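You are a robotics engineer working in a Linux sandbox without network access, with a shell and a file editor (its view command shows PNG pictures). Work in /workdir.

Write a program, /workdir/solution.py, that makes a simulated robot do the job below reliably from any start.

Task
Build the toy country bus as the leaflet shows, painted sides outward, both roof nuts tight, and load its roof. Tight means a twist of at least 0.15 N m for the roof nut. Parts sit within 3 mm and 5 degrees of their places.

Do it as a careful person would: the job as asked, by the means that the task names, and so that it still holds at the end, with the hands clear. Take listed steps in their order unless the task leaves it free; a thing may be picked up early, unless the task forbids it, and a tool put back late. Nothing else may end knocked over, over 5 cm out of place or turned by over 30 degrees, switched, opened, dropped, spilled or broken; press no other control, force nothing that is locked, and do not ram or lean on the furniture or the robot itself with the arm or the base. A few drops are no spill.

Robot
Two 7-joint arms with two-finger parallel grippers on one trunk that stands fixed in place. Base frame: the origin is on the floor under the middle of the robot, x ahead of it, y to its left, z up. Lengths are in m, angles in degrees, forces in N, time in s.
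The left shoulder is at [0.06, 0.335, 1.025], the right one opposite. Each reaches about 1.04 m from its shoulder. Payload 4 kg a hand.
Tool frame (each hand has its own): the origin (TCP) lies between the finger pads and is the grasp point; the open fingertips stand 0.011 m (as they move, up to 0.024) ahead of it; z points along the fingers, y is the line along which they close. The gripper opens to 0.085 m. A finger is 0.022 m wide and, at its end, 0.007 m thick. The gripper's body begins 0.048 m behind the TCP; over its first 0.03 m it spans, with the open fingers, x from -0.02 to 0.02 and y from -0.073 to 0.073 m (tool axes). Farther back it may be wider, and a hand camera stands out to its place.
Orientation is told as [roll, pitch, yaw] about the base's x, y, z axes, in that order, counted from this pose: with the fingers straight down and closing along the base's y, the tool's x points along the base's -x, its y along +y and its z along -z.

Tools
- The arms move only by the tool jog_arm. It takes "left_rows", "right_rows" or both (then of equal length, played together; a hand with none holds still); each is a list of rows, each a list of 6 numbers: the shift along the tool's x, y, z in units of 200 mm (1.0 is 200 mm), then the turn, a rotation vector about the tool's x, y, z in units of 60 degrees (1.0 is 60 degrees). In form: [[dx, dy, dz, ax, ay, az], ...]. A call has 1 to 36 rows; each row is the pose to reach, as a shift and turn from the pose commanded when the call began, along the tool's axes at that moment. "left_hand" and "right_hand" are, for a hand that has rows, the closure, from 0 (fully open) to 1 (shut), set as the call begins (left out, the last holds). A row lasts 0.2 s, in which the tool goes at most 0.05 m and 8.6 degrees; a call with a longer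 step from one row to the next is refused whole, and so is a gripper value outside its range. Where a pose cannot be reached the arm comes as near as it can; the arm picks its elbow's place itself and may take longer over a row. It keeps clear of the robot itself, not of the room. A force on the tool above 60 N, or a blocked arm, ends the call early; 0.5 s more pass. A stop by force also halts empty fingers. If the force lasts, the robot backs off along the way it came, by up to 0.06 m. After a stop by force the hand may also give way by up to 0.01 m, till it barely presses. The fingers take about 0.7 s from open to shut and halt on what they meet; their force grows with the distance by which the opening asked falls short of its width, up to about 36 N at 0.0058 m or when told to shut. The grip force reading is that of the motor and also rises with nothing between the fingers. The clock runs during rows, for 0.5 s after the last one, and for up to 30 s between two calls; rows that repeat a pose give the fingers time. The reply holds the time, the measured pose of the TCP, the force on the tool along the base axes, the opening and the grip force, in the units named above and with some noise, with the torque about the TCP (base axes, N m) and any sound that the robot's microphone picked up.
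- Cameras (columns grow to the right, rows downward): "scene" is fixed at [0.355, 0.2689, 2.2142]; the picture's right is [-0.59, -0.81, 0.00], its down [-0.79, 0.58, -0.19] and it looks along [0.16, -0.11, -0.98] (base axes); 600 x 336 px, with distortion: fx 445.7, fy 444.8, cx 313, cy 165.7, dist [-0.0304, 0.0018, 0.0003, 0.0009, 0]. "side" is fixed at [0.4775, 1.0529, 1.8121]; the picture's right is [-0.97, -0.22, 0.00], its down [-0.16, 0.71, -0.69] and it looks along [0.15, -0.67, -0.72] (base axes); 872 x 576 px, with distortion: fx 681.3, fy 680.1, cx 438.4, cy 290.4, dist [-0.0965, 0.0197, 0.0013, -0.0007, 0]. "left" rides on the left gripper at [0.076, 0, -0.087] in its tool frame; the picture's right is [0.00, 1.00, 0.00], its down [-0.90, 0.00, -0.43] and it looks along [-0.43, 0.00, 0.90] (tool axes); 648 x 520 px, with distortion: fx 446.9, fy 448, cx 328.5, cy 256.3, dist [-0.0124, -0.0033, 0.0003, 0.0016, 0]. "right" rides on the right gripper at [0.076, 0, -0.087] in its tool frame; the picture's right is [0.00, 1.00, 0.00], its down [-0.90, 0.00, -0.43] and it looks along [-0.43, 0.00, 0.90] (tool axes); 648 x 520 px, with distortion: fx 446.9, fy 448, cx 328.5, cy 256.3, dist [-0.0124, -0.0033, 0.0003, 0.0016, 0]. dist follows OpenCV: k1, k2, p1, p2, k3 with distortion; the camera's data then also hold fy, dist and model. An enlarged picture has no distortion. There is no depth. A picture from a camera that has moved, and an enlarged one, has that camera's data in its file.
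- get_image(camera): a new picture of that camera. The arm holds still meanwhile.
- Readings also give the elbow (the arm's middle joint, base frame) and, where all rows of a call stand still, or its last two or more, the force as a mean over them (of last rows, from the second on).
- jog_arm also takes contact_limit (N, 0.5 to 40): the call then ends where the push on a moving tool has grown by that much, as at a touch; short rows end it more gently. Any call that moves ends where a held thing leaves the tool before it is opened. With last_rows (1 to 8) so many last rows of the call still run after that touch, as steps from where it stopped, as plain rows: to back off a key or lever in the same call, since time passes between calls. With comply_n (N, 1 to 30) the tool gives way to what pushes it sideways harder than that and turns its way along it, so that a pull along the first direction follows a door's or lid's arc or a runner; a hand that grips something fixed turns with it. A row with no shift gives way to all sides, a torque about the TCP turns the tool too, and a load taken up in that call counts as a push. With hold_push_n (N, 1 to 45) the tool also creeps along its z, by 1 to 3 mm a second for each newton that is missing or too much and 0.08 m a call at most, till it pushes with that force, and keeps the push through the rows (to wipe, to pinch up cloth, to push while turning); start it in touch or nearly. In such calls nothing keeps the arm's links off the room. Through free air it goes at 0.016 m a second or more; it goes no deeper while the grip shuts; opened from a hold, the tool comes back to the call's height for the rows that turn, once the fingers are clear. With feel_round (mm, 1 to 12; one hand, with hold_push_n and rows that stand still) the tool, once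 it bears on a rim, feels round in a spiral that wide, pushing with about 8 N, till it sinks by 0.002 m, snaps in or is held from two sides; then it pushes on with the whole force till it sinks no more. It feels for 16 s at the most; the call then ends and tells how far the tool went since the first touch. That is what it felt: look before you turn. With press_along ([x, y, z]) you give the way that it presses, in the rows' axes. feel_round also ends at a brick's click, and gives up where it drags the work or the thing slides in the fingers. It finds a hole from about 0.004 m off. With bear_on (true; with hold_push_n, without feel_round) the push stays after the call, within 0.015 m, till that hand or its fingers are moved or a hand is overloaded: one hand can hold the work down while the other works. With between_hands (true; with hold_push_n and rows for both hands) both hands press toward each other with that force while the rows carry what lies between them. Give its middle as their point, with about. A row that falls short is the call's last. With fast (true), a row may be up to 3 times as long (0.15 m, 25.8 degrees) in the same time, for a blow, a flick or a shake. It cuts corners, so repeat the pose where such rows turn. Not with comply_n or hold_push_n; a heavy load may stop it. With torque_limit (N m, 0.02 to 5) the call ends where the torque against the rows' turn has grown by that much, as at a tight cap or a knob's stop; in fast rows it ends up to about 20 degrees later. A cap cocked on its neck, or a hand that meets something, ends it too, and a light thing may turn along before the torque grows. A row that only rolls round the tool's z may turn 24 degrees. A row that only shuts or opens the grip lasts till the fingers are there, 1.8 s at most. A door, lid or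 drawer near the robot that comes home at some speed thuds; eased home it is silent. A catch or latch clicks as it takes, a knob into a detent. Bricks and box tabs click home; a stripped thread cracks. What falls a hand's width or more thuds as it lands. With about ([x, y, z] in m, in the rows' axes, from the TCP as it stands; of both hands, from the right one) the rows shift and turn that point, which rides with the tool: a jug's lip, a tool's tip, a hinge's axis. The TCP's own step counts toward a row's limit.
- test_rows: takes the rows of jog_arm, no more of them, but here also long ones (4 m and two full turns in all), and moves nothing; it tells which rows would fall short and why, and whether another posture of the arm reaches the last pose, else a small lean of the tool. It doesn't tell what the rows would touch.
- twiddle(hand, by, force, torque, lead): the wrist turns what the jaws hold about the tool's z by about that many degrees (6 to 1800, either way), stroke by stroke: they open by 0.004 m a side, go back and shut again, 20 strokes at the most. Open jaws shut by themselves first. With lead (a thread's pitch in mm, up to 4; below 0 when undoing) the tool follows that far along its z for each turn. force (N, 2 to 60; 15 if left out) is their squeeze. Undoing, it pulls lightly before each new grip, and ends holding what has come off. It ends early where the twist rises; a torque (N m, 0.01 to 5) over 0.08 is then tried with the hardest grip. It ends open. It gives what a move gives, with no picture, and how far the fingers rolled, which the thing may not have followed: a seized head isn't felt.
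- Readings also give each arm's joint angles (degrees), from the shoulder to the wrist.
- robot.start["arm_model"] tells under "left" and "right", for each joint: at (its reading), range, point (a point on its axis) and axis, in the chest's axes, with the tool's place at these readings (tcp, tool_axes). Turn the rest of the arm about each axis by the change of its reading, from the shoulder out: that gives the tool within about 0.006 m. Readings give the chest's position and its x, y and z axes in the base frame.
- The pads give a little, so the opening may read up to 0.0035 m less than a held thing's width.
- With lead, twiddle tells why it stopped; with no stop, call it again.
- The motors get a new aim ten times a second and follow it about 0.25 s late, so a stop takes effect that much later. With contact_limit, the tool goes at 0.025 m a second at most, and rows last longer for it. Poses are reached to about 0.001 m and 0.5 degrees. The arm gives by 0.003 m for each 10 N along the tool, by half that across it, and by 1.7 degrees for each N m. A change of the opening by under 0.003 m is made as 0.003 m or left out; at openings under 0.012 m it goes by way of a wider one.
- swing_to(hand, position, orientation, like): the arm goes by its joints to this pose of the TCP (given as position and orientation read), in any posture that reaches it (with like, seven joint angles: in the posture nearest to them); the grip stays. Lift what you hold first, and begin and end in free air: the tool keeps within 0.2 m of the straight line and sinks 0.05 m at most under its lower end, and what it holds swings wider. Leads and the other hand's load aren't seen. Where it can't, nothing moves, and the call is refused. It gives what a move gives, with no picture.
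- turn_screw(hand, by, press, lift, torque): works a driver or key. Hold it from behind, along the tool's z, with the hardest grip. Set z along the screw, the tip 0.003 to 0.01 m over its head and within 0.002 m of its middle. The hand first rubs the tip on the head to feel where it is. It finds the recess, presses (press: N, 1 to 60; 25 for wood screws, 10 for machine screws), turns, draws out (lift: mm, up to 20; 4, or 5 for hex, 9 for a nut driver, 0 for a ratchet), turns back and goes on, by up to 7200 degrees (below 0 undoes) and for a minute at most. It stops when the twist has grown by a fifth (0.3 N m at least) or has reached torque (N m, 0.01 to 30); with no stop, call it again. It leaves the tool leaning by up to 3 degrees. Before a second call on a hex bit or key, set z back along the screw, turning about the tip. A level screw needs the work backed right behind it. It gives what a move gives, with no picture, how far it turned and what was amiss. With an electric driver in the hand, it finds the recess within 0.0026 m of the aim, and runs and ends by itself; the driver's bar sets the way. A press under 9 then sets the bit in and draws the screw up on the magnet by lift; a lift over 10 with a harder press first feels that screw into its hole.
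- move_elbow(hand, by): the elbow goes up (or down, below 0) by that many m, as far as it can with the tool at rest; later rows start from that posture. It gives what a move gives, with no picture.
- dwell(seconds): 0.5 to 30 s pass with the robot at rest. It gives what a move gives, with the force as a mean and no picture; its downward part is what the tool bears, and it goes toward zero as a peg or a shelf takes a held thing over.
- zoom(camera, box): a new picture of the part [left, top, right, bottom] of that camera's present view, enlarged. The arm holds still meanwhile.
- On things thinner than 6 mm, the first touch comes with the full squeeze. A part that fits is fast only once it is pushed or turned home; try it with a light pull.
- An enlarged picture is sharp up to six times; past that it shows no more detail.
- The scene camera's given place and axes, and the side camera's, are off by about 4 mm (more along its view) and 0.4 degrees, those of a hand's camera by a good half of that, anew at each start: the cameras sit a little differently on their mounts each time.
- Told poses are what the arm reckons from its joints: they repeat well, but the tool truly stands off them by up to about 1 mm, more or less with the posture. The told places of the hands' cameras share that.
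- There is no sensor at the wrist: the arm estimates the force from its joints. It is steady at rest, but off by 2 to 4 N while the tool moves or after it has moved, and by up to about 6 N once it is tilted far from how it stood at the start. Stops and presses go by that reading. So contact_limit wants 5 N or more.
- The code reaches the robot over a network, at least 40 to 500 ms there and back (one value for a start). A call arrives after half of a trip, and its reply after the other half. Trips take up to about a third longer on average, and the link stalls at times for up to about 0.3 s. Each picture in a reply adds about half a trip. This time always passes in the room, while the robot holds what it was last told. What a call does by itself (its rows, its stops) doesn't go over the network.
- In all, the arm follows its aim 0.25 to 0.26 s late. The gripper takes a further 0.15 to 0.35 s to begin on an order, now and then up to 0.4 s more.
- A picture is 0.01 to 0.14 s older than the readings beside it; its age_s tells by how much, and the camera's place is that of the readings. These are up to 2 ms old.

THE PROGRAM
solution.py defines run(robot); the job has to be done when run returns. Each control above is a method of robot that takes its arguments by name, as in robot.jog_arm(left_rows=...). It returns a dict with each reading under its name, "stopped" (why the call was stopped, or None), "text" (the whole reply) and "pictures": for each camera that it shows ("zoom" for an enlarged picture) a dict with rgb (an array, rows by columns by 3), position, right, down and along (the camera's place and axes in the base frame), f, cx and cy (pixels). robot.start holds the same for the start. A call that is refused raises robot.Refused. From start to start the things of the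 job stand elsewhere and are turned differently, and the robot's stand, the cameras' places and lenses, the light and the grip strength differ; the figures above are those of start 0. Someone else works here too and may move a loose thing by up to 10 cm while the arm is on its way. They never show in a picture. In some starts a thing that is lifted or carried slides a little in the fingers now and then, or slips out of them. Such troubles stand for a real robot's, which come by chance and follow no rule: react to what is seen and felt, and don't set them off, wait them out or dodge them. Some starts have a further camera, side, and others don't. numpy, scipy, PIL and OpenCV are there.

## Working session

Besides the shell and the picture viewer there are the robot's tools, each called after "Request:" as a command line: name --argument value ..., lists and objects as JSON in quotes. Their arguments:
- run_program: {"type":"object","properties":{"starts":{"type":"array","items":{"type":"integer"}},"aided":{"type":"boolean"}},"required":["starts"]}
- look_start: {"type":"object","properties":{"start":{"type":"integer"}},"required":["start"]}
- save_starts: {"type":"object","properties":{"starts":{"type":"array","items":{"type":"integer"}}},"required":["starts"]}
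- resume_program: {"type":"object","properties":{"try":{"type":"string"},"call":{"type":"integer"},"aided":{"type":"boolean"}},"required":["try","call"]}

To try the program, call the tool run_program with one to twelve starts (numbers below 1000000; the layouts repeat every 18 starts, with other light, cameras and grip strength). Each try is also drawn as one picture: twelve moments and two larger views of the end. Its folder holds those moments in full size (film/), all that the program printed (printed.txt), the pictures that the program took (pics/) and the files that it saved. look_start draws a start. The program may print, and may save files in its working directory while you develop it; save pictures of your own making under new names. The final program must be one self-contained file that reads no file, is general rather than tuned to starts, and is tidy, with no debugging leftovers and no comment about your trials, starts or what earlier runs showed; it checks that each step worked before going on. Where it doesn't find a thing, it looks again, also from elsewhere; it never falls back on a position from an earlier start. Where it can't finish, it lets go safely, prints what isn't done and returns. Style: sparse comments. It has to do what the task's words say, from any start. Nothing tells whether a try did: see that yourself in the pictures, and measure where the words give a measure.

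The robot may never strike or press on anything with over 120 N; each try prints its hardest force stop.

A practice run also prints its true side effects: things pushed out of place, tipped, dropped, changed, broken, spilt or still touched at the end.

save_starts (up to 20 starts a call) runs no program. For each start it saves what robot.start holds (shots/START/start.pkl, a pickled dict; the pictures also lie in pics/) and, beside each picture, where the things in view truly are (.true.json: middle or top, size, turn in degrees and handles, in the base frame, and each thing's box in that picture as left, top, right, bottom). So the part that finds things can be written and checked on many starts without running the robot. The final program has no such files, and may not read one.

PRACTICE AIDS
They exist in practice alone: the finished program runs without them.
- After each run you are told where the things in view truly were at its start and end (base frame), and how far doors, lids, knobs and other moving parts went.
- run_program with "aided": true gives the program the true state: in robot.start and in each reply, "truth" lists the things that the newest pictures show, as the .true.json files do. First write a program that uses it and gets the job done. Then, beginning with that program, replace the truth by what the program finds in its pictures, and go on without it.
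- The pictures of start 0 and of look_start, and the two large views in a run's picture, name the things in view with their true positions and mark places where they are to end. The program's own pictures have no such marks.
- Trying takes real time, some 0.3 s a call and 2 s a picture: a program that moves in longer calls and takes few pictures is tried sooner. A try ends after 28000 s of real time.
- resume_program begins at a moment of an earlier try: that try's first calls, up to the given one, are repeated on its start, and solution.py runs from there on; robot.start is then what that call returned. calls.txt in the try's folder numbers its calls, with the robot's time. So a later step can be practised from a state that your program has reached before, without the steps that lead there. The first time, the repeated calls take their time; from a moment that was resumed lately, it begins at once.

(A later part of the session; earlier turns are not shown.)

```bash
cd /workdir; cat src/p5_find.py src/p6_plan.py
```

```text
# ---------------------------------------------------------------- finding things by colour and outline

# Hue, saturation and log brightness, in a picture balanced so that the table top reads TABLE_TONE,
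# then the spreads of saturation, hue (as a distance in the colour plane) and brightness.
TABLE_TONE = np.array([0.84, 0.93, 1.0])
PAINTS = dict(
    table=(210, 0.16, -0.05, 0.05, 0.025, 0.3), shadow=(203, 0.13, -0.8, 0.04, 0.025, 0.35),
    red=(2, 0.6, 0.05, 0.13, 0.06, 0.5), orange=(25, 0.53, 0.15, 0.12, 0.06, 0.4),
    yellow=(45, 0.44, 0.1, 0.13, 0.05, 0.45), brass=(41, 0.45, -0.2, 0.11, 0.05, 0.55),
    wood=(31, 0.33, 0.25, 0.07, 0.04, 0.3), peg=(28, 0.43, -0.35, 0.1, 0.05, 0.55),
    tan=(44, 0.28, -0.05, 0.09, 0.05, 0.5), brown=(13, 0.39, -0.55, 0.1, 0.05, 0.55),
    green=(137, 0.37, -0.3, 0.12, 0.07, 0.55), teal=(186, 0.52, -0.25, 0.13, 0.05, 0.55),
    blue=(223, 0.55, -0.15, 0.11, 0.05, 0.6), purple=(270, 0.41, -0.35, 0.12, 0.06, 0.55),
    cream=(190, 0.035, 0.45, 0.05, 0.03, 0.3), paper=(25, 0.08, 0.35, 0.07, 0.04, 0.3),
    grey=(210, 0.06, 0.35, 0.045, 0.025, 0.3), black=(0, 0.02, -1.7, 0.18, 0.15, 0.5))
LEAFLET_FRINGE = 14


def grown(mask, pixels):
    return cv2.dilate(mask.astype(np.uint8), np.ones((2 * pixels + 1,) * 2, np.uint8)) > 0


def silhouette(view, shape, T, grow=0):
    mask = np.zeros(view.rgb.shape[:2], np.uint8)
    for solid in shape.body:
        pixels = np.clip(view.project(apply(T, solid.points)), -4000, 4000)
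        cv2.fillConvexPoly(mask, cv2.convexHull(np.rint(pixels).astype(np.int32)), 1)
    return grown(mask, grow)


def render(view, placed):
    """For each pixel, the distance to the nearest of the placed shapes and its paint there."""
    rays = unit(np.insert(np.indices(view.size).T, 2, 1, -1) @ (view.pose[:3, :3] @ inv(view.K)).T)
    depth, paints = np.full(rays.shape[:2], np.inf), np.full(rays.shape[:2], '', '<U9')
    for shape, T in placed:
        for solid in shape.solids:
            pixels = np.clip(view.project(apply(T, solid.points)), 0, view.size).astype(int)
            window = tuple(map(slice, pixels.min(0)[::-1], pixels.max(0)[::-1] + 1))
            normals = solid.planes[:, :3] @ T[:3, :3].T
            rate = rays[window] @ normals.T + 1e-12
            reach = (normals @ (T[:3, 3] - view.eye) - solid.planes[:, 3]) / rate
            enter, leave = np.where(rate < 0, reach, 0).max(-1), np.where(rate > 0, reach, np.inf).min(-1)
            hit = enter < np.minimum(leave, depth[window])
            depth[window][hit], paints[window][hit] = enter[hit], solid.paint or 'paper'
    return depth, paints


def table_grid(table, step, inset=10 * MM):
    """Places on the table top, in rows from its near edge."""
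    x, y, _ = SHAPES['table'].points.max(0) - inset
    return apply(table, np.stack(np.meshgrid(np.arange(-x, x, step), np.arange(-y, y, step), 0, indexing='ij'), -1)[:, :, 0])


def on_table(table, points, inset=0.0):
    return (np.abs(apply(inv(table), points)[..., :2]) < SHAPES['table'].points.max(0)[:2] - inset).all(-1)


class Colours:
    """How much each pixel of a view speaks for a paint rather than for the table or anything else."""

    def __init__(self, view, table):
        self.view = view
        self.open = np.ones(view.rgb.shape[:2], bool)
        for shape, T in view.blockers:
            self.open &= ~silhouette(view, shape, T, 3)
        self.ground = silhouette(view, SHAPES['table'], table)
        self.depth = np.full(self.open.size, np.inf, np.float32)
        rgb = cv2.GaussianBlur(view.rgb.astype(np.float32), (0, 0), 0.8) + 4
        index, usable = self.index(table_grid(table, 8 * MM)[:50].reshape(-1, 3))
        tones = np.log(rgb.reshape(-1, 3)[index[usable]])
        tones = np.c_[tones - tones.mean(1, keepdims=True), tones.mean(1) / 8]
        mode = max(tones[::20], key=lambda tone: (np.linalg.norm(tones - tone, axis=1) < 0.03).sum())
        mode = tones[np.linalg.norm(tones - mode, axis=1) < 0.04].mean(0)
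        rgb *= TABLE_TONE / np.exp(mode[:3] + 8 * mode[3])
        value = rgb.max(2)
        self.chroma = (rgb @ np.exp(2j * np.pi * np.arange(3) / 3) / value).astype(np.complex64)
        self.value = np.log(value)
        self.plain = np.abs(self.chroma - TABLE_TONE @ np.exp(2j * np.pi * np.arange(3) / 3)) < 0.12
        self.rest = np.logaddexp(np.logaddexp(self.density('table') - 0.7, self.density('shadow') - 3), -2.0)
        self.maps = {}

    def offsets(self, paint):
        """How many spreads each pixel lies from a paint in saturation, hue and brightness."""
        hue, saturation, value, *widths = PAINTS[paint]
        off = self.chroma * np.complex64(np.exp(-1j * np.radians(hue))) - saturation
        return [d / w for d, w in zip((off.real, off.imag, self.value - value), widths)]

    def density(self, paint, slack=1.0):
        volume = 15.7 * slack ** 3 * np.prod(PAINTS[paint][3:])
        return -0.5 * sum((d / slack) ** 2 for d in self.offsets(paint)) - np.float32(np.log(volume))

    def expect(self, placed):
        """Takes known things as the background, so that what lies on them still shows."""
        depth, paints = render(self.view, placed)
        self.depth[:] = depth.ravel()
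        self.ground |= np.isfinite(depth)
        self.open &= self.ground
        for paint in set(np.unique(paints)) - {''}:
            region = grown(paints == paint, LEAFLET_FRINGE if paint == 'paper' else 2)
            if paint in PAINTS and paint != 'paper':
                density = np.where(region, self.density(paint, 1.3) + 1, -np.inf)
                self.rest, self.plain = np.logaddexp(self.rest, density), self.plain | (density > -1)
            else:
                self.open &= ~region

    def evidence(self, paint, index):
        """From -1 to 1, how much these pixels speak for the paint."""
        if paint not in self.maps:
            if paint.startswith('not '):
                odds = np.minimum(np.hypot(*self.offsets(paint[4:])[:2]) - 2.5, -np.log(np.exp(self.rest) - 0.13) / 2)
            else:
                odds = (self.density(paint) - self.rest) / 2
            self.maps[paint] = np.rint(127 * np.tanh(odds)).ravel().astype(np.int8)
        return self.maps[paint][index] / 127

    def index(self, points):
        """Each point's pixel, and whether that shows anything not yet accounted for."""
        pixels = np.rint(self.view.project(points)).astype(int)
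        inside = ((pixels >= 0) & (pixels < self.view.size)).all(-1)
        index = np.where(inside, pixels[..., 1] * self.view.size[0] + pixels[..., 0], 0)
        ahead = ((points - self.view.eye) ** 2).sum(-1) < (self.depth[index] + 3 * MM) ** 2
        return index, inside & ahead & self.open.ravel()[index]


def colour_score(sights, shape, rotation, places, count=None, only=None):
    """How well the paints agree with the views, for a shape turned so and put at each of the places.

    Returns the summed evidence and its mean."""
    points, normals, paints = shape.skin
    total, weight = np.zeros(len(places)), np.zeros(len(places))
    for sight in sights:
        eye = (sight.view.eye - places.mean(0)) @ rotation
        facing = (unit(eye - points) * normals).sum(1)
        keep = np.flatnonzero((facing > 0.1) & (paints == (only or paints)))
        stride = max(1, len(keep) // count) if count else 1
        keep = keep[::stride] if count else keep[~hidden(shape.body, points[keep], eye, -0.1 * MM)]
        index, usable = sight.index(places[:, None] + points[keep] @ rotation.T)
        share = usable * facing[keep] * stride / np.linalg.norm(eye) / (paints == (only or paints)).sum()
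        for paint in set(paints[keep]):
            columns = paints[keep] == paint
            total += (sight.evidence(paint, index[:, columns]) * share[:, columns]).sum(1)
        weight += share.sum(1)
    return total, total / (weight + 0.2)


def apron_score(sights, shape, T):
    """How far the thing's surroundings look like bare table."""
    total, weight = 0.0, 40.0
    for sight in sights:
        ring = silhouette(sight.view, shape, T, 6) & ~silhouette(sight.view, shape, T, 2) & sight.open & sight.ground
        total, weight = total + sight.plain[ring].sum() * 2 - ring.sum(), weight + ring.sum()
    return total / weight


def mark_score(sights, shape, T):
    """How much better the shape's mark shows as it stands than turned half round."""
    ahead, behind = [colour_score(sights, shape, U[:3, :3], U[None, :3, 3], only=shape.mark)[1][0]
                     for U in (T, T @ turn('z', 180))]
    return ahead - behind


def hole_shade(views, shape, T, hole):
    """The brightness on the upper face where a pair of holes would show, over that beside them."""
    row = np.outer([-8, -1, 1, 8], unit(hole)) * MM + shape.points[:, 2].max() * UP
    shades = []
    for view, side in itertools.product(views, (1, -1)):
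        points = apply(T, row + np.multiply(hole, side * MM))
        if view.sees(points).all():
            u, v = np.rint(view.project(points)).astype(int).T
            tone = view.tone[v, u].mean(1)
            shades.append(tone[1:3].mean() / tone[::3].min())
    return np.median(shades or [1.0])


def suspects(sights, shape, rest, table, count):
    """The places on the table where the shape's chief paint shows most."""
    points, _, paints = shape.skin
    paint = max(sorted(set(paints)), key=list(paints).count)
    step = 4 * MM
    grid, heat = table_grid(table, step), 0
    for height in np.percentile(apply(rest, points[paints == paint])[:, 2], (35, 70, 97)):
        grid[..., 2] = height
        total, weight = 0, 0.5
        for sight in sights:
            index, usable = sight.index(grid)
            usable &= sight.ground.ravel()[index]
            total, weight = total + usable * (sight.evidence(paint, index) + 1) / 2, weight + usable
        heat = heat + (total / weight) ** 2
    width = 0.3 * shape.radius / step
    heat = cv2.GaussianBlur(heat, (0, 0), width) - 0.8 * cv2.GaussianBlur(heat, (0, 0), 3 * width)
    for _ in range(count):
        best = np.unravel_index(heat.argmax(), heat.shape)
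        if heat[best] < 0.01:
            return
        yield grid[best] * (1, 1, 0)
        heat[np.linalg.norm(grid - grid[best], axis=2) < 0.8 * shape.radius] = 0


def sweep(sights, shape, T, step, yaws, count=70):
    """For each turn of the pose about its middle, the level shift at which the colours agree best."""
    offsets = np.array(list(itertools.product(np.arange(-5, 6) * step, np.arange(-5, 6) * step, [0])))
    middle = frame(apply(T, shape.middle))
    tries = []
    for yaw in yaws:
        U = middle @ turn('z', yaw) @ inv(middle) @ T
        sums, means = colour_score(sights, shape, U[:3, :3], offsets + U[:3, 3], count)
        tries.append((sums.max(), means[sums.argmax()], frame(offsets[sums.argmax()]) @ U))
    return sorted(tries, key=lambda t: -t[0])


def rate(sights, shape, T, quality):
    """The merit of a pose, from the quality of its edges, its colours and its surroundings."""
    return quality + colour_score(sights, shape, T[:3, :3], T[None, :3, 3])[1][0] + 0.5 * apron_score(sights, shape, T)


def judge(sights, shape, T, others):
    """Fits a guessed pose on the table to the edges, and rates it."""
    views, step = [s.view for s in sights], max(3 * MM, shape.radius / 15)
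    doubt = np.r_[step, step, 1 * MM, np.radians([0.2, 0.2, 4])]
    T = fit(shape, T, views, doubt, others).pose
    T, quality, _ = fit(shape, T, views, doubt / 3, others)
    return rate(sights, shape, T, quality), T


def search(sights, shape, table, others, yaws=range(0, 360, 10)):
    """The likely poses of a shape that stands upright on the table, best first, with their merit."""
    rest = frame((*-shape.middle[:2], table[2, 3] - shape.points[:, 2].min()))
    step = max(2 * MM, shape.radius / 15)
    guesses = []
    for place in suspects(sights, shape, rest, table, 6):
        near = [s for s in sights if s.index(apply(frame(place) @ rest, shape.points))[1].any()]
        tries = sweep(near, shape, frame(place) @ rest, step, [0] if shape.is_round else yaws)
        by_quarter = {round(yaw_of(inv(tries[0][2]) @ T) / 90) % 4: (score, T) for _, score, T in reversed(tries)}
        for score, T in by_quarter.values():
            for share in (1, 0.5) if score > -0.2 else ():
                _, score, T = sweep(near, shape, T, share * step, np.arange(-2, 3) * 3 * share)[0]
            if on_table(table, apply(T, shape.middle)):
                guesses.append((score, T, near))
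    guesses = sorted(guesses, key=lambda g: -g[0])[:6]
    return sorted((judge(near, shape, T, others) for score, T, near in guesses if score > 0), key=lambda f: -f[0])


def blobs(sights, shape, relief, table):
    """The places, on the table or on top of things, where the shape's paints show in several views."""
    paints, step = list(shape.skin[2]), 5 * MM
    grid = table_grid(table, step, 0)[:, :, None] + np.arange(0.5, 40)[:, None] * step * UP
    low = relief.lift(grid[..., None, :]) > -40 * MM
    for paint in (p for p in sorted(set(paints)) if paints.count(p) > 0.15 * len(paints)):
        total, weight = 0, 0.7
        for sight in sights:
            index, usable = sight.index(grid[low])
            total, weight = total + usable * (sight.evidence(paint, index) + 1) / 2, weight + usable
        heat = np.zeros(low.shape, np.float32)
        heat[low] = (total / weight) ** 3
        heat = gaussian_filter(heat, np.array([1, 1, 0.3]) * 0.25 * shape.radius / step)
        floor = 0.2 * heat.max()
        for _ in range(3):
            best = np.unravel_index(heat.argmax(), heat.shape)
            if heat[best] > floor:
                yield grid[best]
            heat[np.linalg.norm(grid - grid[best], axis=-1) < 0.8 * shape.radius] = 0


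def evolve(sights, shape, place, level):
    """Poses near a place in which the shape's colours agree with the views, bred from all its rests."""
    chance = np.random.default_rng(0)
    points, normals, paints = (column[::8] for column in shape.skin)
    points, corners = points - shape.middle, shape.points[ConvexHull(shape.points).vertices] - shape.middle
    turns = np.array([(turn('z', yaw) @ rest)[:3, :3] for rest in shape.rests for yaw in range(0, 360, 20)])
    middles = np.tile(place, (len(turns), 1))
    for scale in 0.72 ** np.arange(10):
        brood = 2400 // len(turns)
        steps = chance.normal(size=(len(turns), brood, 6)) * scale * np.repeat([3 * MM + 0.12 * shape.radius, 0.3], 3)
        steps[..., 3:5] *= chance.choice([0, 1], steps.shape[:2] + (1,))
        steps[:, 0] = 0
        R = Rotation.from_rotvec(steps[..., 3:].reshape(-1, 3)).as_matrix() @ np.repeat(turns, brood, 0)
        t = (middles[:, None] + steps[..., :3]).reshape(-1, 3)
        t[:, 2] = np.maximum(t[:, 2], level - (R[:, 2] @ corners.T).min(1))
        P, N, score = points @ R.swapaxes(1, 2) + t[:, None], normals @ R.swapaxes(1, 2), 0
        for sight in sights:
            index, usable = sight.index(P)
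            share = np.maximum(N @ unit(sight.view.eye - place), 0) * usable
            score += sum((sight.evidence(p, index[:, paints == p]) * share[:, paints == p]).sum(1) for p in set(paints))
        best = score.reshape(-1, brood).argmax(1) + np.arange(len(turns)) * brood
        best = best[np.argsort(-score[best])[:max(8, 2 * len(best) // 3)]]
        turns, middles = R[best], t[best]
    return [(s, frame(m, axes) @ frame(-shape.middle)) for s, m, axes in zip(score[best], middles, turns)]


def judge_freely(sights, shape, T, level, others):
    """Like judge, for a shape that may lie askew. One that nearly rests on the table is laid there."""
    views = [s.view for s in sights]
    for mm, degrees in ((3, 8), (1.5, 4)):
        T, quality, _ = fit(shape, T, views, spread(mm, degrees), others)
    T = shape.unrolled(T)
    flat = shape.laid(T, level)
    sink = apply(T, shape.points)[:, 2] - apply(flat, shape.points)[:, 2]
    if np.abs(sink).max() < 4 * MM:
        merit, flat = judge(sights, shape, flat, others)
        return merit + 0.1, shape.laid(flat, level)
    height = apply(T, shape.points)[:, 2].min() - level
    return rate(sights, shape, T, quality) - (height < -3 * MM), T


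def search_freely(sights, shape, places, level, others, last):
    """The best pose of a shape that may lie any way up near one of the places, with its merit.

    Where the pictures leave a choice, it is taken to stand upright and to point as it last did."""
    guesses = sorted((guess for place in places for guess in evolve(sights, shape, place, level)), key=lambda g: -g[0])
    distinct = []
    for score, T in guesses:
        if score > 0.6 * guesses[0][0] and all(np.abs(np.abs(T[:3, :3].T @ U[:3, :3]) - np.eye(3)).max() > 0.25
                                               or gap(T, U)[0] > 2.2 * shape.radius for U in distinct):
            distinct.append(T)
    lengths, middle = np.ptp(shape.points, axis=0) ** 4, frame(shape.middle)
    best = (0, last)
    for T in [last] + distinct[:5]:
        T = judge_freely(sights, shape, T, level, others)[1]
        for flip in (np.eye(4), *(turn(axis, 180) for axis in 'xyz')):
            merit, U = judge_freely(sights, shape, T @ middle @ flip @ inv(middle), level, others)
            likeness = 0 if shape.is_round else np.average(np.diag(U[:3, :3].T @ last[:3, :3]), weights=lengths)
            merit += 0.12 * (U[2, 2] > 0.9) + 0.05 * likeness
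            best = max(best, (merit, U), key=lambda found: found[0])
    return best


# ---------------------------------------------------------------- room for the hand, and ways to grasp

MARGINS = np.array([1, 2, 3, 5, 8, 12]) * MM
Plan = collections.namedtuple('Plan', 'merit arm start goal grasp width opening')


class Relief:
    """The height of all that stands on the table, in 1 mm cells, widened by each of the margins."""

    def __init__(self, placed, table):
        self.corner = table[:2, 3] - (0.45, 0.65)
        height = np.full((900, 1300), table[2, 3], np.float32)
        for shape, T in placed:
            for solid in shape.body:
                cells = self.cells(apply(T, solid.points))
                (i, j), (k, m) = cells.min(0), cells.max(0) + 1
                places = np.stack(np.mgrid[i:k, j:m], -1) * MM + self.corner
                normals = solid.planes[:, :3] @ T[:3, :3].T
                rate = np.where(np.abs(normals[:, 2]) < 1e-6, 1e-6, normals[:, 2])
                levels = (normals @ T[:3, 3] - solid.planes[:, 3] - places @ normals[:, :2].T) / rate
                top, bottom = levels[..., rate > 0].min(-1), levels[..., rate < 0].max(-1)
                height[i:k, j:m] = np.maximum(height[i:k, j:m], np.where(top >= bottom, top, 0))
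        self.maps = []
        for margin, step in zip(MARGINS, np.diff(MARGINS, prepend=0)):
            size = 2 * round(step / MM) + 1
            height = cv2.dilate(height, cv2.getStructuringElement(cv2.MORPH_ELLIPSE, (size, size)))
            self.maps.append(height + np.float32(0.5 * MM + 0.4 * margin))

    def cells(self, points):
        return np.clip(np.rint((points[..., :2] - self.corner) / MM).astype(np.int32), 0, (899, 1299))

    def distances(self):
        bare = self.maps[0] < self.maps[0].min() + MM
        return cv2.distanceTransform(bare.astype(np.uint8), cv2.DIST_L2, 5) * MM

    def clearance(self, points):
        """The level distance from a cloud of points to the nearest thing."""
        cells = self.cells(points)
        return self.distances[cells[..., 0], cells[..., 1]].min(-1)

    def lift(self, points, grade=-1):
        """How far a cloud of points must rise to keep that margin; below zero it may sink."""
        cells = self.cells(points)
        return (self.maps[grade][cells[..., 0], cells[..., 1]] - points[..., 2]).max(-1)


@functools.lru_cache(None)
def hand_cloud(millimetres):
    """Points on the fingers, and on the rest of the hand, in the tool frame."""
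    solids = gripper(millimetres).body
    return (np.vstack([solid.sample(4 * MM) for solid in solids[:4]]),
            np.vstack([solid.sample((9 if solid.radius < 0.1 else 20) * MM) for solid in solids[4:]]))


def hand_lift(relief, opening, axes, places, grade):
    """How far the hand, turned so and put at each of the places, must rise to keep a margin."""
    fingers, rest = hand_cloud(round(min(opening, WIDE) / MM))
    return np.maximum(relief.lift(places[:, None] + fingers @ axes.T, grade),
                      relief.lift(places[:, None] + rest @ axes.T, min(grade + 2, len(MARGINS) - 1)))


@functools.lru_cache(None)
def faces(shape):
    """Pairs of opposite faces that the pads can take: axis, middle, width, and a 1 mm map of them.

    The map reads 1 where both pads bear, and far below zero where something stands in their way."""
    spans = {(axis, *np.round([solid.points[:, axis].min(), solid.points[:, axis].max()], 4))
             for solid in shape.body if solid.radius > min(15 * MM, 0.9 * shape.radius) or solid.paint == 'brass'
             for axis in range(3)}
    spans |= {(axis, -high, high) for axis, low, high in spans if (axis, -high, -low) in spans}
    found = []
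    for axis, low, high in sorted(spans):
        if 5.5 * MM < high - low < 76 * MM:
            plane = np.delete(np.arange(3), axis)
            corner, end = shape.points.min(0)[plane] - 1.5 * MM, shape.points.max(0)[plane] + 2 * MM
            grid = np.stack(np.meshgrid(*map(np.arange, corner, end, (MM, MM)), indexing='ij'), -1)
            inside = [shape.holds(np.insert(grid, axis, level, -1))
                      for level in (low + 0.6 * MM, high - 0.6 * MM, low - 0.8 * MM, high + 0.8 * MM)]
            bearing = (inside[0] & inside[1]) - 1000.0 * (inside[2] | inside[3])
            if (bearing > 0).sum() > 30:
                found.append((axis, (low + high) / 2, high - low, corner, bearing))
    return found


@functools.lru_cache(50)
def holds(shape, up, leans):
    """Ways to hold a shape whose up is given: width, tool axes, TCP places and their merits, in its frame."""
    up, found = unit(up), []
    for axis, middle, width, corner, bearing in faces(shape):
        closing = np.eye(3)[axis]
        if abs(closing @ up) > 0.72 or (shape.is_round and axis == 0):
            continue
        plane = np.delete(np.arange(3), axis)
        rise = unit(up - closing * (closing @ up))
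        side = np.cross(closing, rise)
        patch = np.insert(corner + np.argwhere(bearing > 0) * MM, axis, middle, 1)
        top, tip = (patch @ rise).max(), fingertip(width)
        centre = np.clip(shape.middle @ side, (patch @ side).min(), (patch @ side).max())
        along = centre + np.r_[-85:-30:10, -25:26:2.5, 35:90:10] * MM
        along = along[(along > (patch @ side).min() - 25 * MM) & (along < (patch @ side).max() + 25 * MM)]
        u, v = np.meshgrid(along, top + np.arange(-10 * MM, tip, MM), indexing='ij')
        places = closing * middle + u.reshape(-1, 1) * side + v.reshape(-1, 1) * rise
        s, t = np.mgrid[-10:11:2, 1:37:2].reshape(2, -1) * MM
        for lean in np.radians(leans):
            ahead = side * np.sin(lean) - rise * np.cos(lean)
            across = np.cross(closing, ahead)
            pad = places[:, None] + s[:, None] * across + (tip - t)[:, None] * ahead
            cells = np.clip(np.rint((pad[..., plane] - corner) / MM).astype(int), 0, np.array(bearing.shape) - 1)
            touch = bearing[cells[..., 0], cells[..., 1]]
            area = 4 * np.where(touch > 0, t < 30 * MM, touch).sum(1)
            good = (area > 30) & ((touch > 0) @ t > 3.3 * MM * (touch > 0).sum(1))
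            if good.any():
                share = np.maximum(touch[good], 0) / np.maximum(touch[good], 0).sum(1, keepdims=True)
                arm = np.einsum('ij,ijk->ik', share, pad[good]) - shape.middle
                merit = (4 * np.sqrt(np.minimum(area[good], 300) / 300) - 0.08 * np.abs(arm @ side) / MM
                         - 0.01 * np.abs(arm @ rise) / MM - 0.1 * np.maximum(share @ t / MM - 16, 0)
                         - 1.5 * lean ** 2 - 4 * (closing @ up) ** 2)
                if shape.is_round and axis == 1:
                    aside = np.abs((places[good] - shape.middle) @ across) / MM
                    merit -= 0.3 * np.maximum(aside - 4, 0) if lean else 100 * (aside > 1)
                found += [(width, np.c_[sign * across, sign * closing, ahead], places[good], merit) for sign in (1, -1)]
    return sorted(found, key=lambda hold: -hold[3].max())


def room(relief, T, axes, places, openings):
    """For each TCP place on a part at T, the number of margins that the hand keeps there."""
    places = apply(T, places)
    _, first, column = np.unique(relief.cells(places) @ (1300, 1), return_index=True, return_inverse=True)
    kept = np.zeros(len(places), int)
    for grade, opening in enumerate(openings):
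        floor = places[first, 2] + hand_lift(relief, opening, T[:3, :3] @ axes, places[first], grade)
        kept += (kept == grade) & (places[:, 2] >= floor[column])
        if kept.max() <= grade:
            break
    return kept


def strain(rise):
    """The cost of leaning the hand, from the upward part of its z axis."""
    lean = np.arccos(np.clip(-rise, -1, 1))
    return 1.5 * lean ** 2 + 10 * max(lean - 0.95, 0) ** 2


def best_plan(arms, shape, starts, goals, before, after, leans=range(-60, 61, 5)):
    """The best way to take a part from one of its start poses to one of the goals, or None.

    Starts and goals are (pose, cost) pairs. before and after are the reliefs at the two ends."""
    worth = np.array([-np.inf, -3.0, -1.2, -0.5, 0.0])
    up = starts[0][0][2, :3]
    best = Plan(-20, *[None] * 6)
    for width, axes, places, merit in holds(shape, tuple(up.round(2)), leans):
        if merit.max() < best.merit:
            break
        level = [(T, cost + max(strain(T[2, :3] @ axes[:, 2]) - strain(up @ axes[:, 2]), 0))
                 for T, cost in goals if T[2, :3] @ axes[:, 2] < -0.15 and abs(T[2, :3] @ axes[:, 1]) < 0.2]
        openings = [width + 2 * margin + 2 * MM for margin in MARGINS[:4] if width + 2 * margin <= WIDE]
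        ends = [(starts, before, openings), (level, after, [width + 4.5 * MM] * 4)]
        sample, rooms = frame(places[merit.argmax()], axes), {}
        for arm in arms if level else ():
            total, picks = merit, []
            for end, (poses, relief, widths) in enumerate(ends):
                values = np.full((len(poses), len(places)), -np.inf)
                for k, (T, cost) in enumerate(poses):
                    tool = T @ sample
                    slack = arm.ease(tool)
                    if slack > -15 * MM:
                        if (end, k) not in rooms:
                            rooms[end, k] = room(relief, T, axes, places, widths)
                        low_view = max(66 * MM - tool[2, :3] @ CAMERA[:3, 3], 0) / (20 * MM)
                        sight_line = np.linspace(apply(T, (0, 0, 15 * MM)), (tool @ CAMERA)[:3, 3], 30)
                        blind = end and relief.lift(sight_line, 0) > 0
                        values[k] = worth[rooms[end, k]] - cost - low_view - blind + min(slack - 25 * MM, 0) / (25 * MM)
                total, picks = total + values.max(0), picks + [values.argmax(0)]
                if total.max() < best.merit:
                    break
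            else:
                for n in np.argsort(-total)[:12]:
                    grasp, start, goal = frame(places[n], axes), starts[picks[0][n]][0], level[picks[1][n]][0]
                    if total[n] > best.merit and min(arm.ease(start @ grasp), arm.ease(goal @ grasp)) > 0:
                        best = Plan(total[n], arm, start, goal, grasp, width, min(WIDE, openings[rooms[0, picks[0][n]][n] - 1]))
    return best if best.arm else None
```

```bash
cd /workdir; cat src/p7_bench.py
```

```text
# ---------------------------------------------------------------- the table and what is known to be on it

TABLE = frame((0.87, 0.08, 0.74))
SEARCH_ORDER = ['chassis', 'roof', 'leaflet', 'tailboard', 'windscreen', 'bonnet', *(f'{paint} seat' for paint in SEAT_X),
                'board', 'board', 'crest', 'ladder', 'grille', 'sack', 'oranges', 'suitcase', 'nut', 'nut', 'wheel', 'churn']
SURE, PLAIN = 0.68, 0.78
LIKELY, FOUND, CERTAIN = 1.0, 1.45, 2.0
SAG, PLAY, THREAD = 9 * MM, 3.5 * MM, 6 * MM


class Thing:
    """A part. Once it is fitted, base is what it stands on and step is its place in STEPS."""

    def __init__(self, kind):
        self.kind, self.shape = kind, SHAPES[kind]
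        self.pose, self.base, self.step = None, None, None

    @property
    def middle(self):
        return apply(self.pose, self.shape.middle)

    @property
    def stands(self):
        return self.pose[2, 2] > 0.9


class Bench:
    """Keeps track of the things and moves the arms among them."""

    def __init__(self, robot):
        self.robot = robot
        self.arms = [Arm(robot, hand) for hand in HANDS]
        self.table = TABLE
        self.things = [Thing(kind) for kind in SEARCH_ORDER]
        self.chassis, self.roof, self.leaflet = self.things[:3]
        self.active, self.assemblies = None, {}

    @property
    def level(self):
        return self.table[2, 3]

    def family(self, thing):
        """The thing and all that is fitted on it."""
        return [thing] + [rider for part in self.things if part.base is thing for rider in self.family(part)]

    def loose(self):
        return [thing for thing in self.things[1:] if not thing.base and thing is not self.leaflet]

    def site(self, step):
        """What the part of a step stands on, and its place there."""
        _, base, (x, y, z, yaw) = STEPS[step]
        return getattr(self, base), upright(x * MM, y * MM, z * MM, yaw)

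    def sits(self, thing, step):
        """Whether a part is on the pegs of that step, or a nut on its stud."""
        base, place = self.site(step)
        above, beside = thing.shape.misfit(thing.pose, base.pose @ place)
        return thing.stands and beside < PLAY and abs(above) < PLAY + THREAD * (thing.kind == 'nut')

    def join(self, thing, step):
        base, place = self.site(step)
        thing.pose, thing.base, thing.step = base.pose @ place, base, step

    def put(self, thing, T):
        """Gives the thing a new pose; all that is joined to it goes along."""
        shift = T @ inv(thing.pose)
        for member in self.family(self.chassis if thing.base else thing):
            member.pose = shift @ member.pose

    def placed(self, without=()):
        return [(t.shape, t.pose) for t in self.things if t.pose is not None and t not in without]

    def relief(self, without=()):
        return Relief(self.placed([*without, *(arm.held for arm in self.arms)]), self.table)

    def assembly(self, members):
        """One shape for things that are fitted together, in the frame of the first."""
        key = tuple((member, member.step) for member in members)
        if len(members) == 1:
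            return members[0].shape
        if key not in self.assemblies:
            back = inv(members[0].pose)
            self.assemblies[key] = Shape([solid.moved(back @ t.pose) for t in members for solid in t.shape.solids], 3.0)
        return self.assemblies[key]

    # ------------------------------------------------------------ moving

    def headroom(self, arm, relief, T, opening=None, grade=-1, sag=0.0):
        """How far the hand, with what it holds, must rise from the pose to stand clear."""
        lift = max(hand_lift(relief, width, T[:3, :3], T[None, :3, 3], grade % len(MARGINS))[0]
                   for width in {arm.width, opening or arm.width})
        return max(lift, relief.lift(apply(T @ arm.grip, arm.held.shape.cloud), grade) + sag) if arm.held else lift

    def move(self, arm, goal, opening=None, **options):
        """A straight move in free air."""
        stopped = arm.glide(goal, opening, **options)
        if stopped and stopped != 'out of reach':
            raise Trouble(f'the {arm.hand} arm was stopped: {stopped}')
        if arm.held and not arm.grips():
            raise Trouble(f'the {arm.held.kind} left the hand')
        arm.settle()

    def travel(self, arm, goal, opening=None):
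        """Up, across and down to the goal, which the hand must be able to reach from above."""
        if self.active not in (None, arm):
            self.park(self.active)
        self.active = arm
        relief, start = self.relief(), arm.tool
        way = [arm.within(T) for T in [start] + arm.line(arm.aim, goal, 12 * MM)]
        height = max(T[2, 3] + self.headroom(arm, relief, T, opening, sag=SAG) for T in way)
        if height > start[2, 3] + MM:
            self.move(arm, raised(arm.aim @ arm.bias, height - start[2, 3]))
        self.move(arm, raised(goal, max(0, height - goal[2, 3])), opening)
        if height > goal[2, 3] + 0.2 * MM:
            self.move(arm, goal, step=30 * MM)

    def park(self, arm):
        self.active = None
        self.travel(arm, tool_pose((0.42, 0.55 * arm.side, 1.03), 180, (0, -15)))
        self.active = None

    # ------------------------------------------------------------ looking

    def view_from(self, eye, target, arms=None):
        """A picture by whichever open hand gets there most easily."""
        poses = {arm: arm.viewpoint(eye, target) for arm in arms or self.arms}
        arm = max(poses, key=lambda a: min(a.slack(poses[a]), 30 * MM) + 5 * MM * (a is self.active))
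        goal = arm.within(poses[arm])
        self.travel(arm, raised(goal, max(0, self.headroom(arm, self.relief(), goal, WIDE))), WIDE)
        return arm, arm.picture()

    def look_at(self, target, offsets, arms=None):
        eyes = (np.minimum(target + offset, (0.82, 1, 2)) for offset in offsets)
        return [arm.view(picture) for arm, picture in (self.view_from(eye, target, arms) for eye in eyes)]

    def look_round(self, target, distance):
        return self.look_at(target, distance * unit([(0, 0.5, 1), (0.2, 0, 1), (-0.6, 0, 1), (0, -0.5, 1)]))

    def overview(self, shift=0.0):
        """Views of the whole table from above and from its near side."""
        x = self.table[0, 3] - 0.16 + shift
        views = []
        for arm, rows in zip(self.arms, ((0.1, 0.3, 0.5), (0.0, -0.17, -0.34))):
            stations = [((0.43, rows[0] + 0.1 * arm.side, self.level + 0.36), (x + 0.07, rows[0], self.level))]
            stations += [((x, y + shift, self.level + 0.41), (x, y + shift, self.level)) for y in rows]
            pictures = [self.view_from(eye, target, [arm])[1] for eye, target in stations]
            arm.calibrate(pictures)
            views += [arm.view(picture) for picture in pictures]
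        return views

    def sights(self, views, without):
        sights = [Colours(view, self.table) for view in views]
        for sight in sights:
            sight.expect(self.placed(without))
        return sights

    def survey(self):
        """Finds the table and everything on it."""
        for shift in (0.0, -0.05, 0.03):
            views = self.overview(shift)
            self.table = fit(SHAPES['table'], TABLE, views, np.r_[10 * MM, 10 * MM, 0.1 * MM, np.radians([0.01, 0.01, 1])]).pose
            self.park(self.active)
            scene = View(self.robot.get_image(camera='scene')['pictures']['scene'])
            sights = [Colours(view, self.table) for view in views + [scene]]
            for thing in sorted(self.things, key=lambda t: t.pose is None):
                if thing.pose is None:
                    found = (search(sights, thing.shape, self.table, self.placed(), range(-135, -44, 5)) if thing is self.leaflet
                             else search(sights[:-1], thing.shape, self.table, self.placed()))
                    thing.pose = found[0][1] if found and found[0][0] > FOUND else None
                for sight in sights if thing.pose is not None else ():
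                    sight.open &= ~silhouette(sight.view, thing.shape, thing.pose, LEAFLET_FRINGE if thing is self.leaflet else 1)
            missing = [thing.kind for thing in self.things if thing.pose is None and thing is not self.leaflet]
            if not missing:
                break
        else:
            raise Trouble(f'these were not found: {", ".join(missing)}')
        for thing in self.loose():
            self.orient(thing, views)
            if thing.kind in ALIKE_BOTH_WAYS and thing.pose[:3, 0] @ self.chassis.pose[:3, 0] < 0:
                thing.pose = thing.pose @ turn('z', 180)

    def look_across(self, thing):
        across = thing.pose[:3, int(thing.kind == 'board')]
        return self.look_at(thing.middle, [0.24 * UP + side * 0.13 * across for side in (1, -1)])

    def orient(self, thing, views):
        """Tells a standing part's front from its back by its mark."""
        if thing.shape.mark and thing.stands:
            score = mark_score(self.sights(views, [thing]), thing.shape, thing.pose)
            if abs(score) < 0.7:
                score += 2 * mark_score(self.sights(self.look_across(thing), [thing]), thing.shape, thing.pose)
            if score < -0.3:
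                thing.pose = thing.pose @ turn('z', 180)

    def reorient(self, thing, views):
        """Like orient, for a part that may have tumbled and have its holes on top."""
        self.orient(thing, views)
        if thing.kind in HOLES and thing.stands and hole_shade(views, thing.shape, thing.pose, HOLES[thing.kind]) < 0.65:
            middle = frame(thing.shape.middle)
            thing.pose = thing.pose @ middle @ turn('y' if thing.kind == 'board' else 'x', 180) @ inv(middle)

    def refit(self, shape, T, views, near, far, without, axes=None, latest=None):
        """A fit with the usual doubt, or where that is clearly better a wide one from the latest pose."""
        others = self.placed(without)
        close = fit(shape, T, views, near, others, axes)
        wide = fit(shape, T if latest is None else latest, views, far, others, axes)
        gain = wide.extent * (wide.quality - 0.6) - close.extent * (close.quality - 0.6)
        if wide.quality > close.quality + 0.05 and gain > 0.06 * close.extent + 5:
            return fit(shape, wide.pose, views, near, others, axes)
        return close

    def confirm(self, thing, *views):
        """Corrects the pose of a thing, and of what is fitted on it. False if it isn't there."""
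        members = self.family(thing)
        shape = self.assembly(members)
        askew = thing in self.loose() and shape.offset(thing.pose, shape.laid(thing.pose, self.level)) > PLAY
        near, far = (np.r_[mm * MM, mm * MM, 0.8 * MM, np.radians([1.0 if askew else 0.15] * 2),
                           min(mm * MM / shape.radius, np.radians(degrees))] for mm, degrees in ((1.5, 1.5), (8, 8)))
        T, quality, _ = self.refit(shape, thing.pose, views, near, far, members)
        if quality > SURE:
            self.put(thing, T)
        return quality > SURE

    def confirm_held(self, arm, view):
        """Corrects where the held part sits in the fingers. False if it isn't seen there."""
        thing = arm.held
        sag, closing = 2.0 if thing is self.roof else 0.3, view.tool[:3, 1]
        level = unit(np.cross(closing, UP))
        axes = np.c_[level, closing, np.cross(level, closing)]
        near, far = (np.r_[along * MM, 0.3 * MM, down * MM, np.radians([sag, degrees, 0.3])]
                     for along, down, degrees in ((1, 1, 0.7), (3, 6, 5)))
        pads = frame((0, 0, fingertip(arm.span) - 8 * MM))
        for swings in ([0], range(-96, 97, 12)):
            guesses = (view.tool @ pads @ turn('y', swing) @ inv(pads) @ arm.grip for swing in swings)
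            fits = [self.refit(thing.shape, view.tool @ arm.first_grip, [view], near, far, [thing], axes, T) for T in guesses]
            T, quality, _ = max(fits, key=lambda found: (found.quality - SURE) * found.extent)
            if quality > SURE:
                arm.grip = inv(view.tool) @ T
                break
        thing.pose = view.tool @ arm.grip
        return quality > SURE

    def refind(self, thing, views):
        """Searches for a part that isn't where it was: in these views, then on the whole table."""
        shape, last = thing.shape, thing.pose
        for everywhere in (False, True):
            views = views + self.overview() if everywhere else views
            sights, others = self.sights(views, [thing]), self.placed([thing])
            places = [*blobs(sights, shape, self.relief([thing]), self.table),
                      *(apply(T, shape.middle) for _, T in search(sights, shape, self.table, others)[:1])]
            merit, thing.pose = search_freely(sights, shape, places, self.level, others, last)
            if merit > LIKELY:
                close = self.look_round(thing.middle, 0.15 + shape.radius)
                merit, thing.pose = search_freely(self.sights(close, [thing]), shape, [thing.middle], self.level, others, thing.pose)
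                if merit > (FOUND if everywhere else CERTAIN):
                    self.confirm(self.chassis, *close)
                    return self.reorient(thing, close)
            thing.pose = last
        raise Trouble(f'the {thing.kind} was not found')

    def refind_bus(self):
        """Searches round about the bus's last place."""
        views, bus, last = self.overview(), self.family(self.chassis), self.chassis.pose
        sights, T = self.sights(views, bus), last
        for step, yaws in ((25, range(-45, 46, 9)), (8, range(-12, 13, 4)), (3, range(-4, 5, 2))):
            T = sweep(sights, self.assembly(bus), T, step * MM, yaws, None)[0][2]
        self.put(self.chassis, T)
        if not self.confirm(self.chassis, *views):
            self.put(self.chassis, last)
            raise Trouble('the bus was not found')

    def has_moved(self, thing, views):
        members = self.family(thing)
        shape = self.assembly(members)
        T, quality, extent = fit(shape, thing.pose, views, spread(1, 1), self.placed(members))
        return extent > 60 and (quality < SURE or bool(thing.base) and shape.offset(T, thing.pose) > 5 * MM)

    def review(self, focus):
        """Looks again at a thing and at all that is near it, and searches for what has moved."""
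        views = self.look_round(focus.middle, 0.38)
        if not self.confirm(self.chassis, *views) and self.has_moved(self.chassis, views):
            self.refind_bus()
        others = [t for t in self.loose() if t is not focus]
        if focus in self.loose():
            self.refind(focus, views)
        others += [t for t in self.things if t.base and self.family(t) == [t] and not (self.roof.base and t.step in LOCKED_IN)]
        for thing in (t for t in others if self.has_moved(t, views)):
            step, thing.base, thing.step = thing.step, None, None
            with contextlib.suppress(Trouble):
                self.refind(thing, views)
            if step is not None and self.sits(thing, step):
                self.join(thing, step)
```

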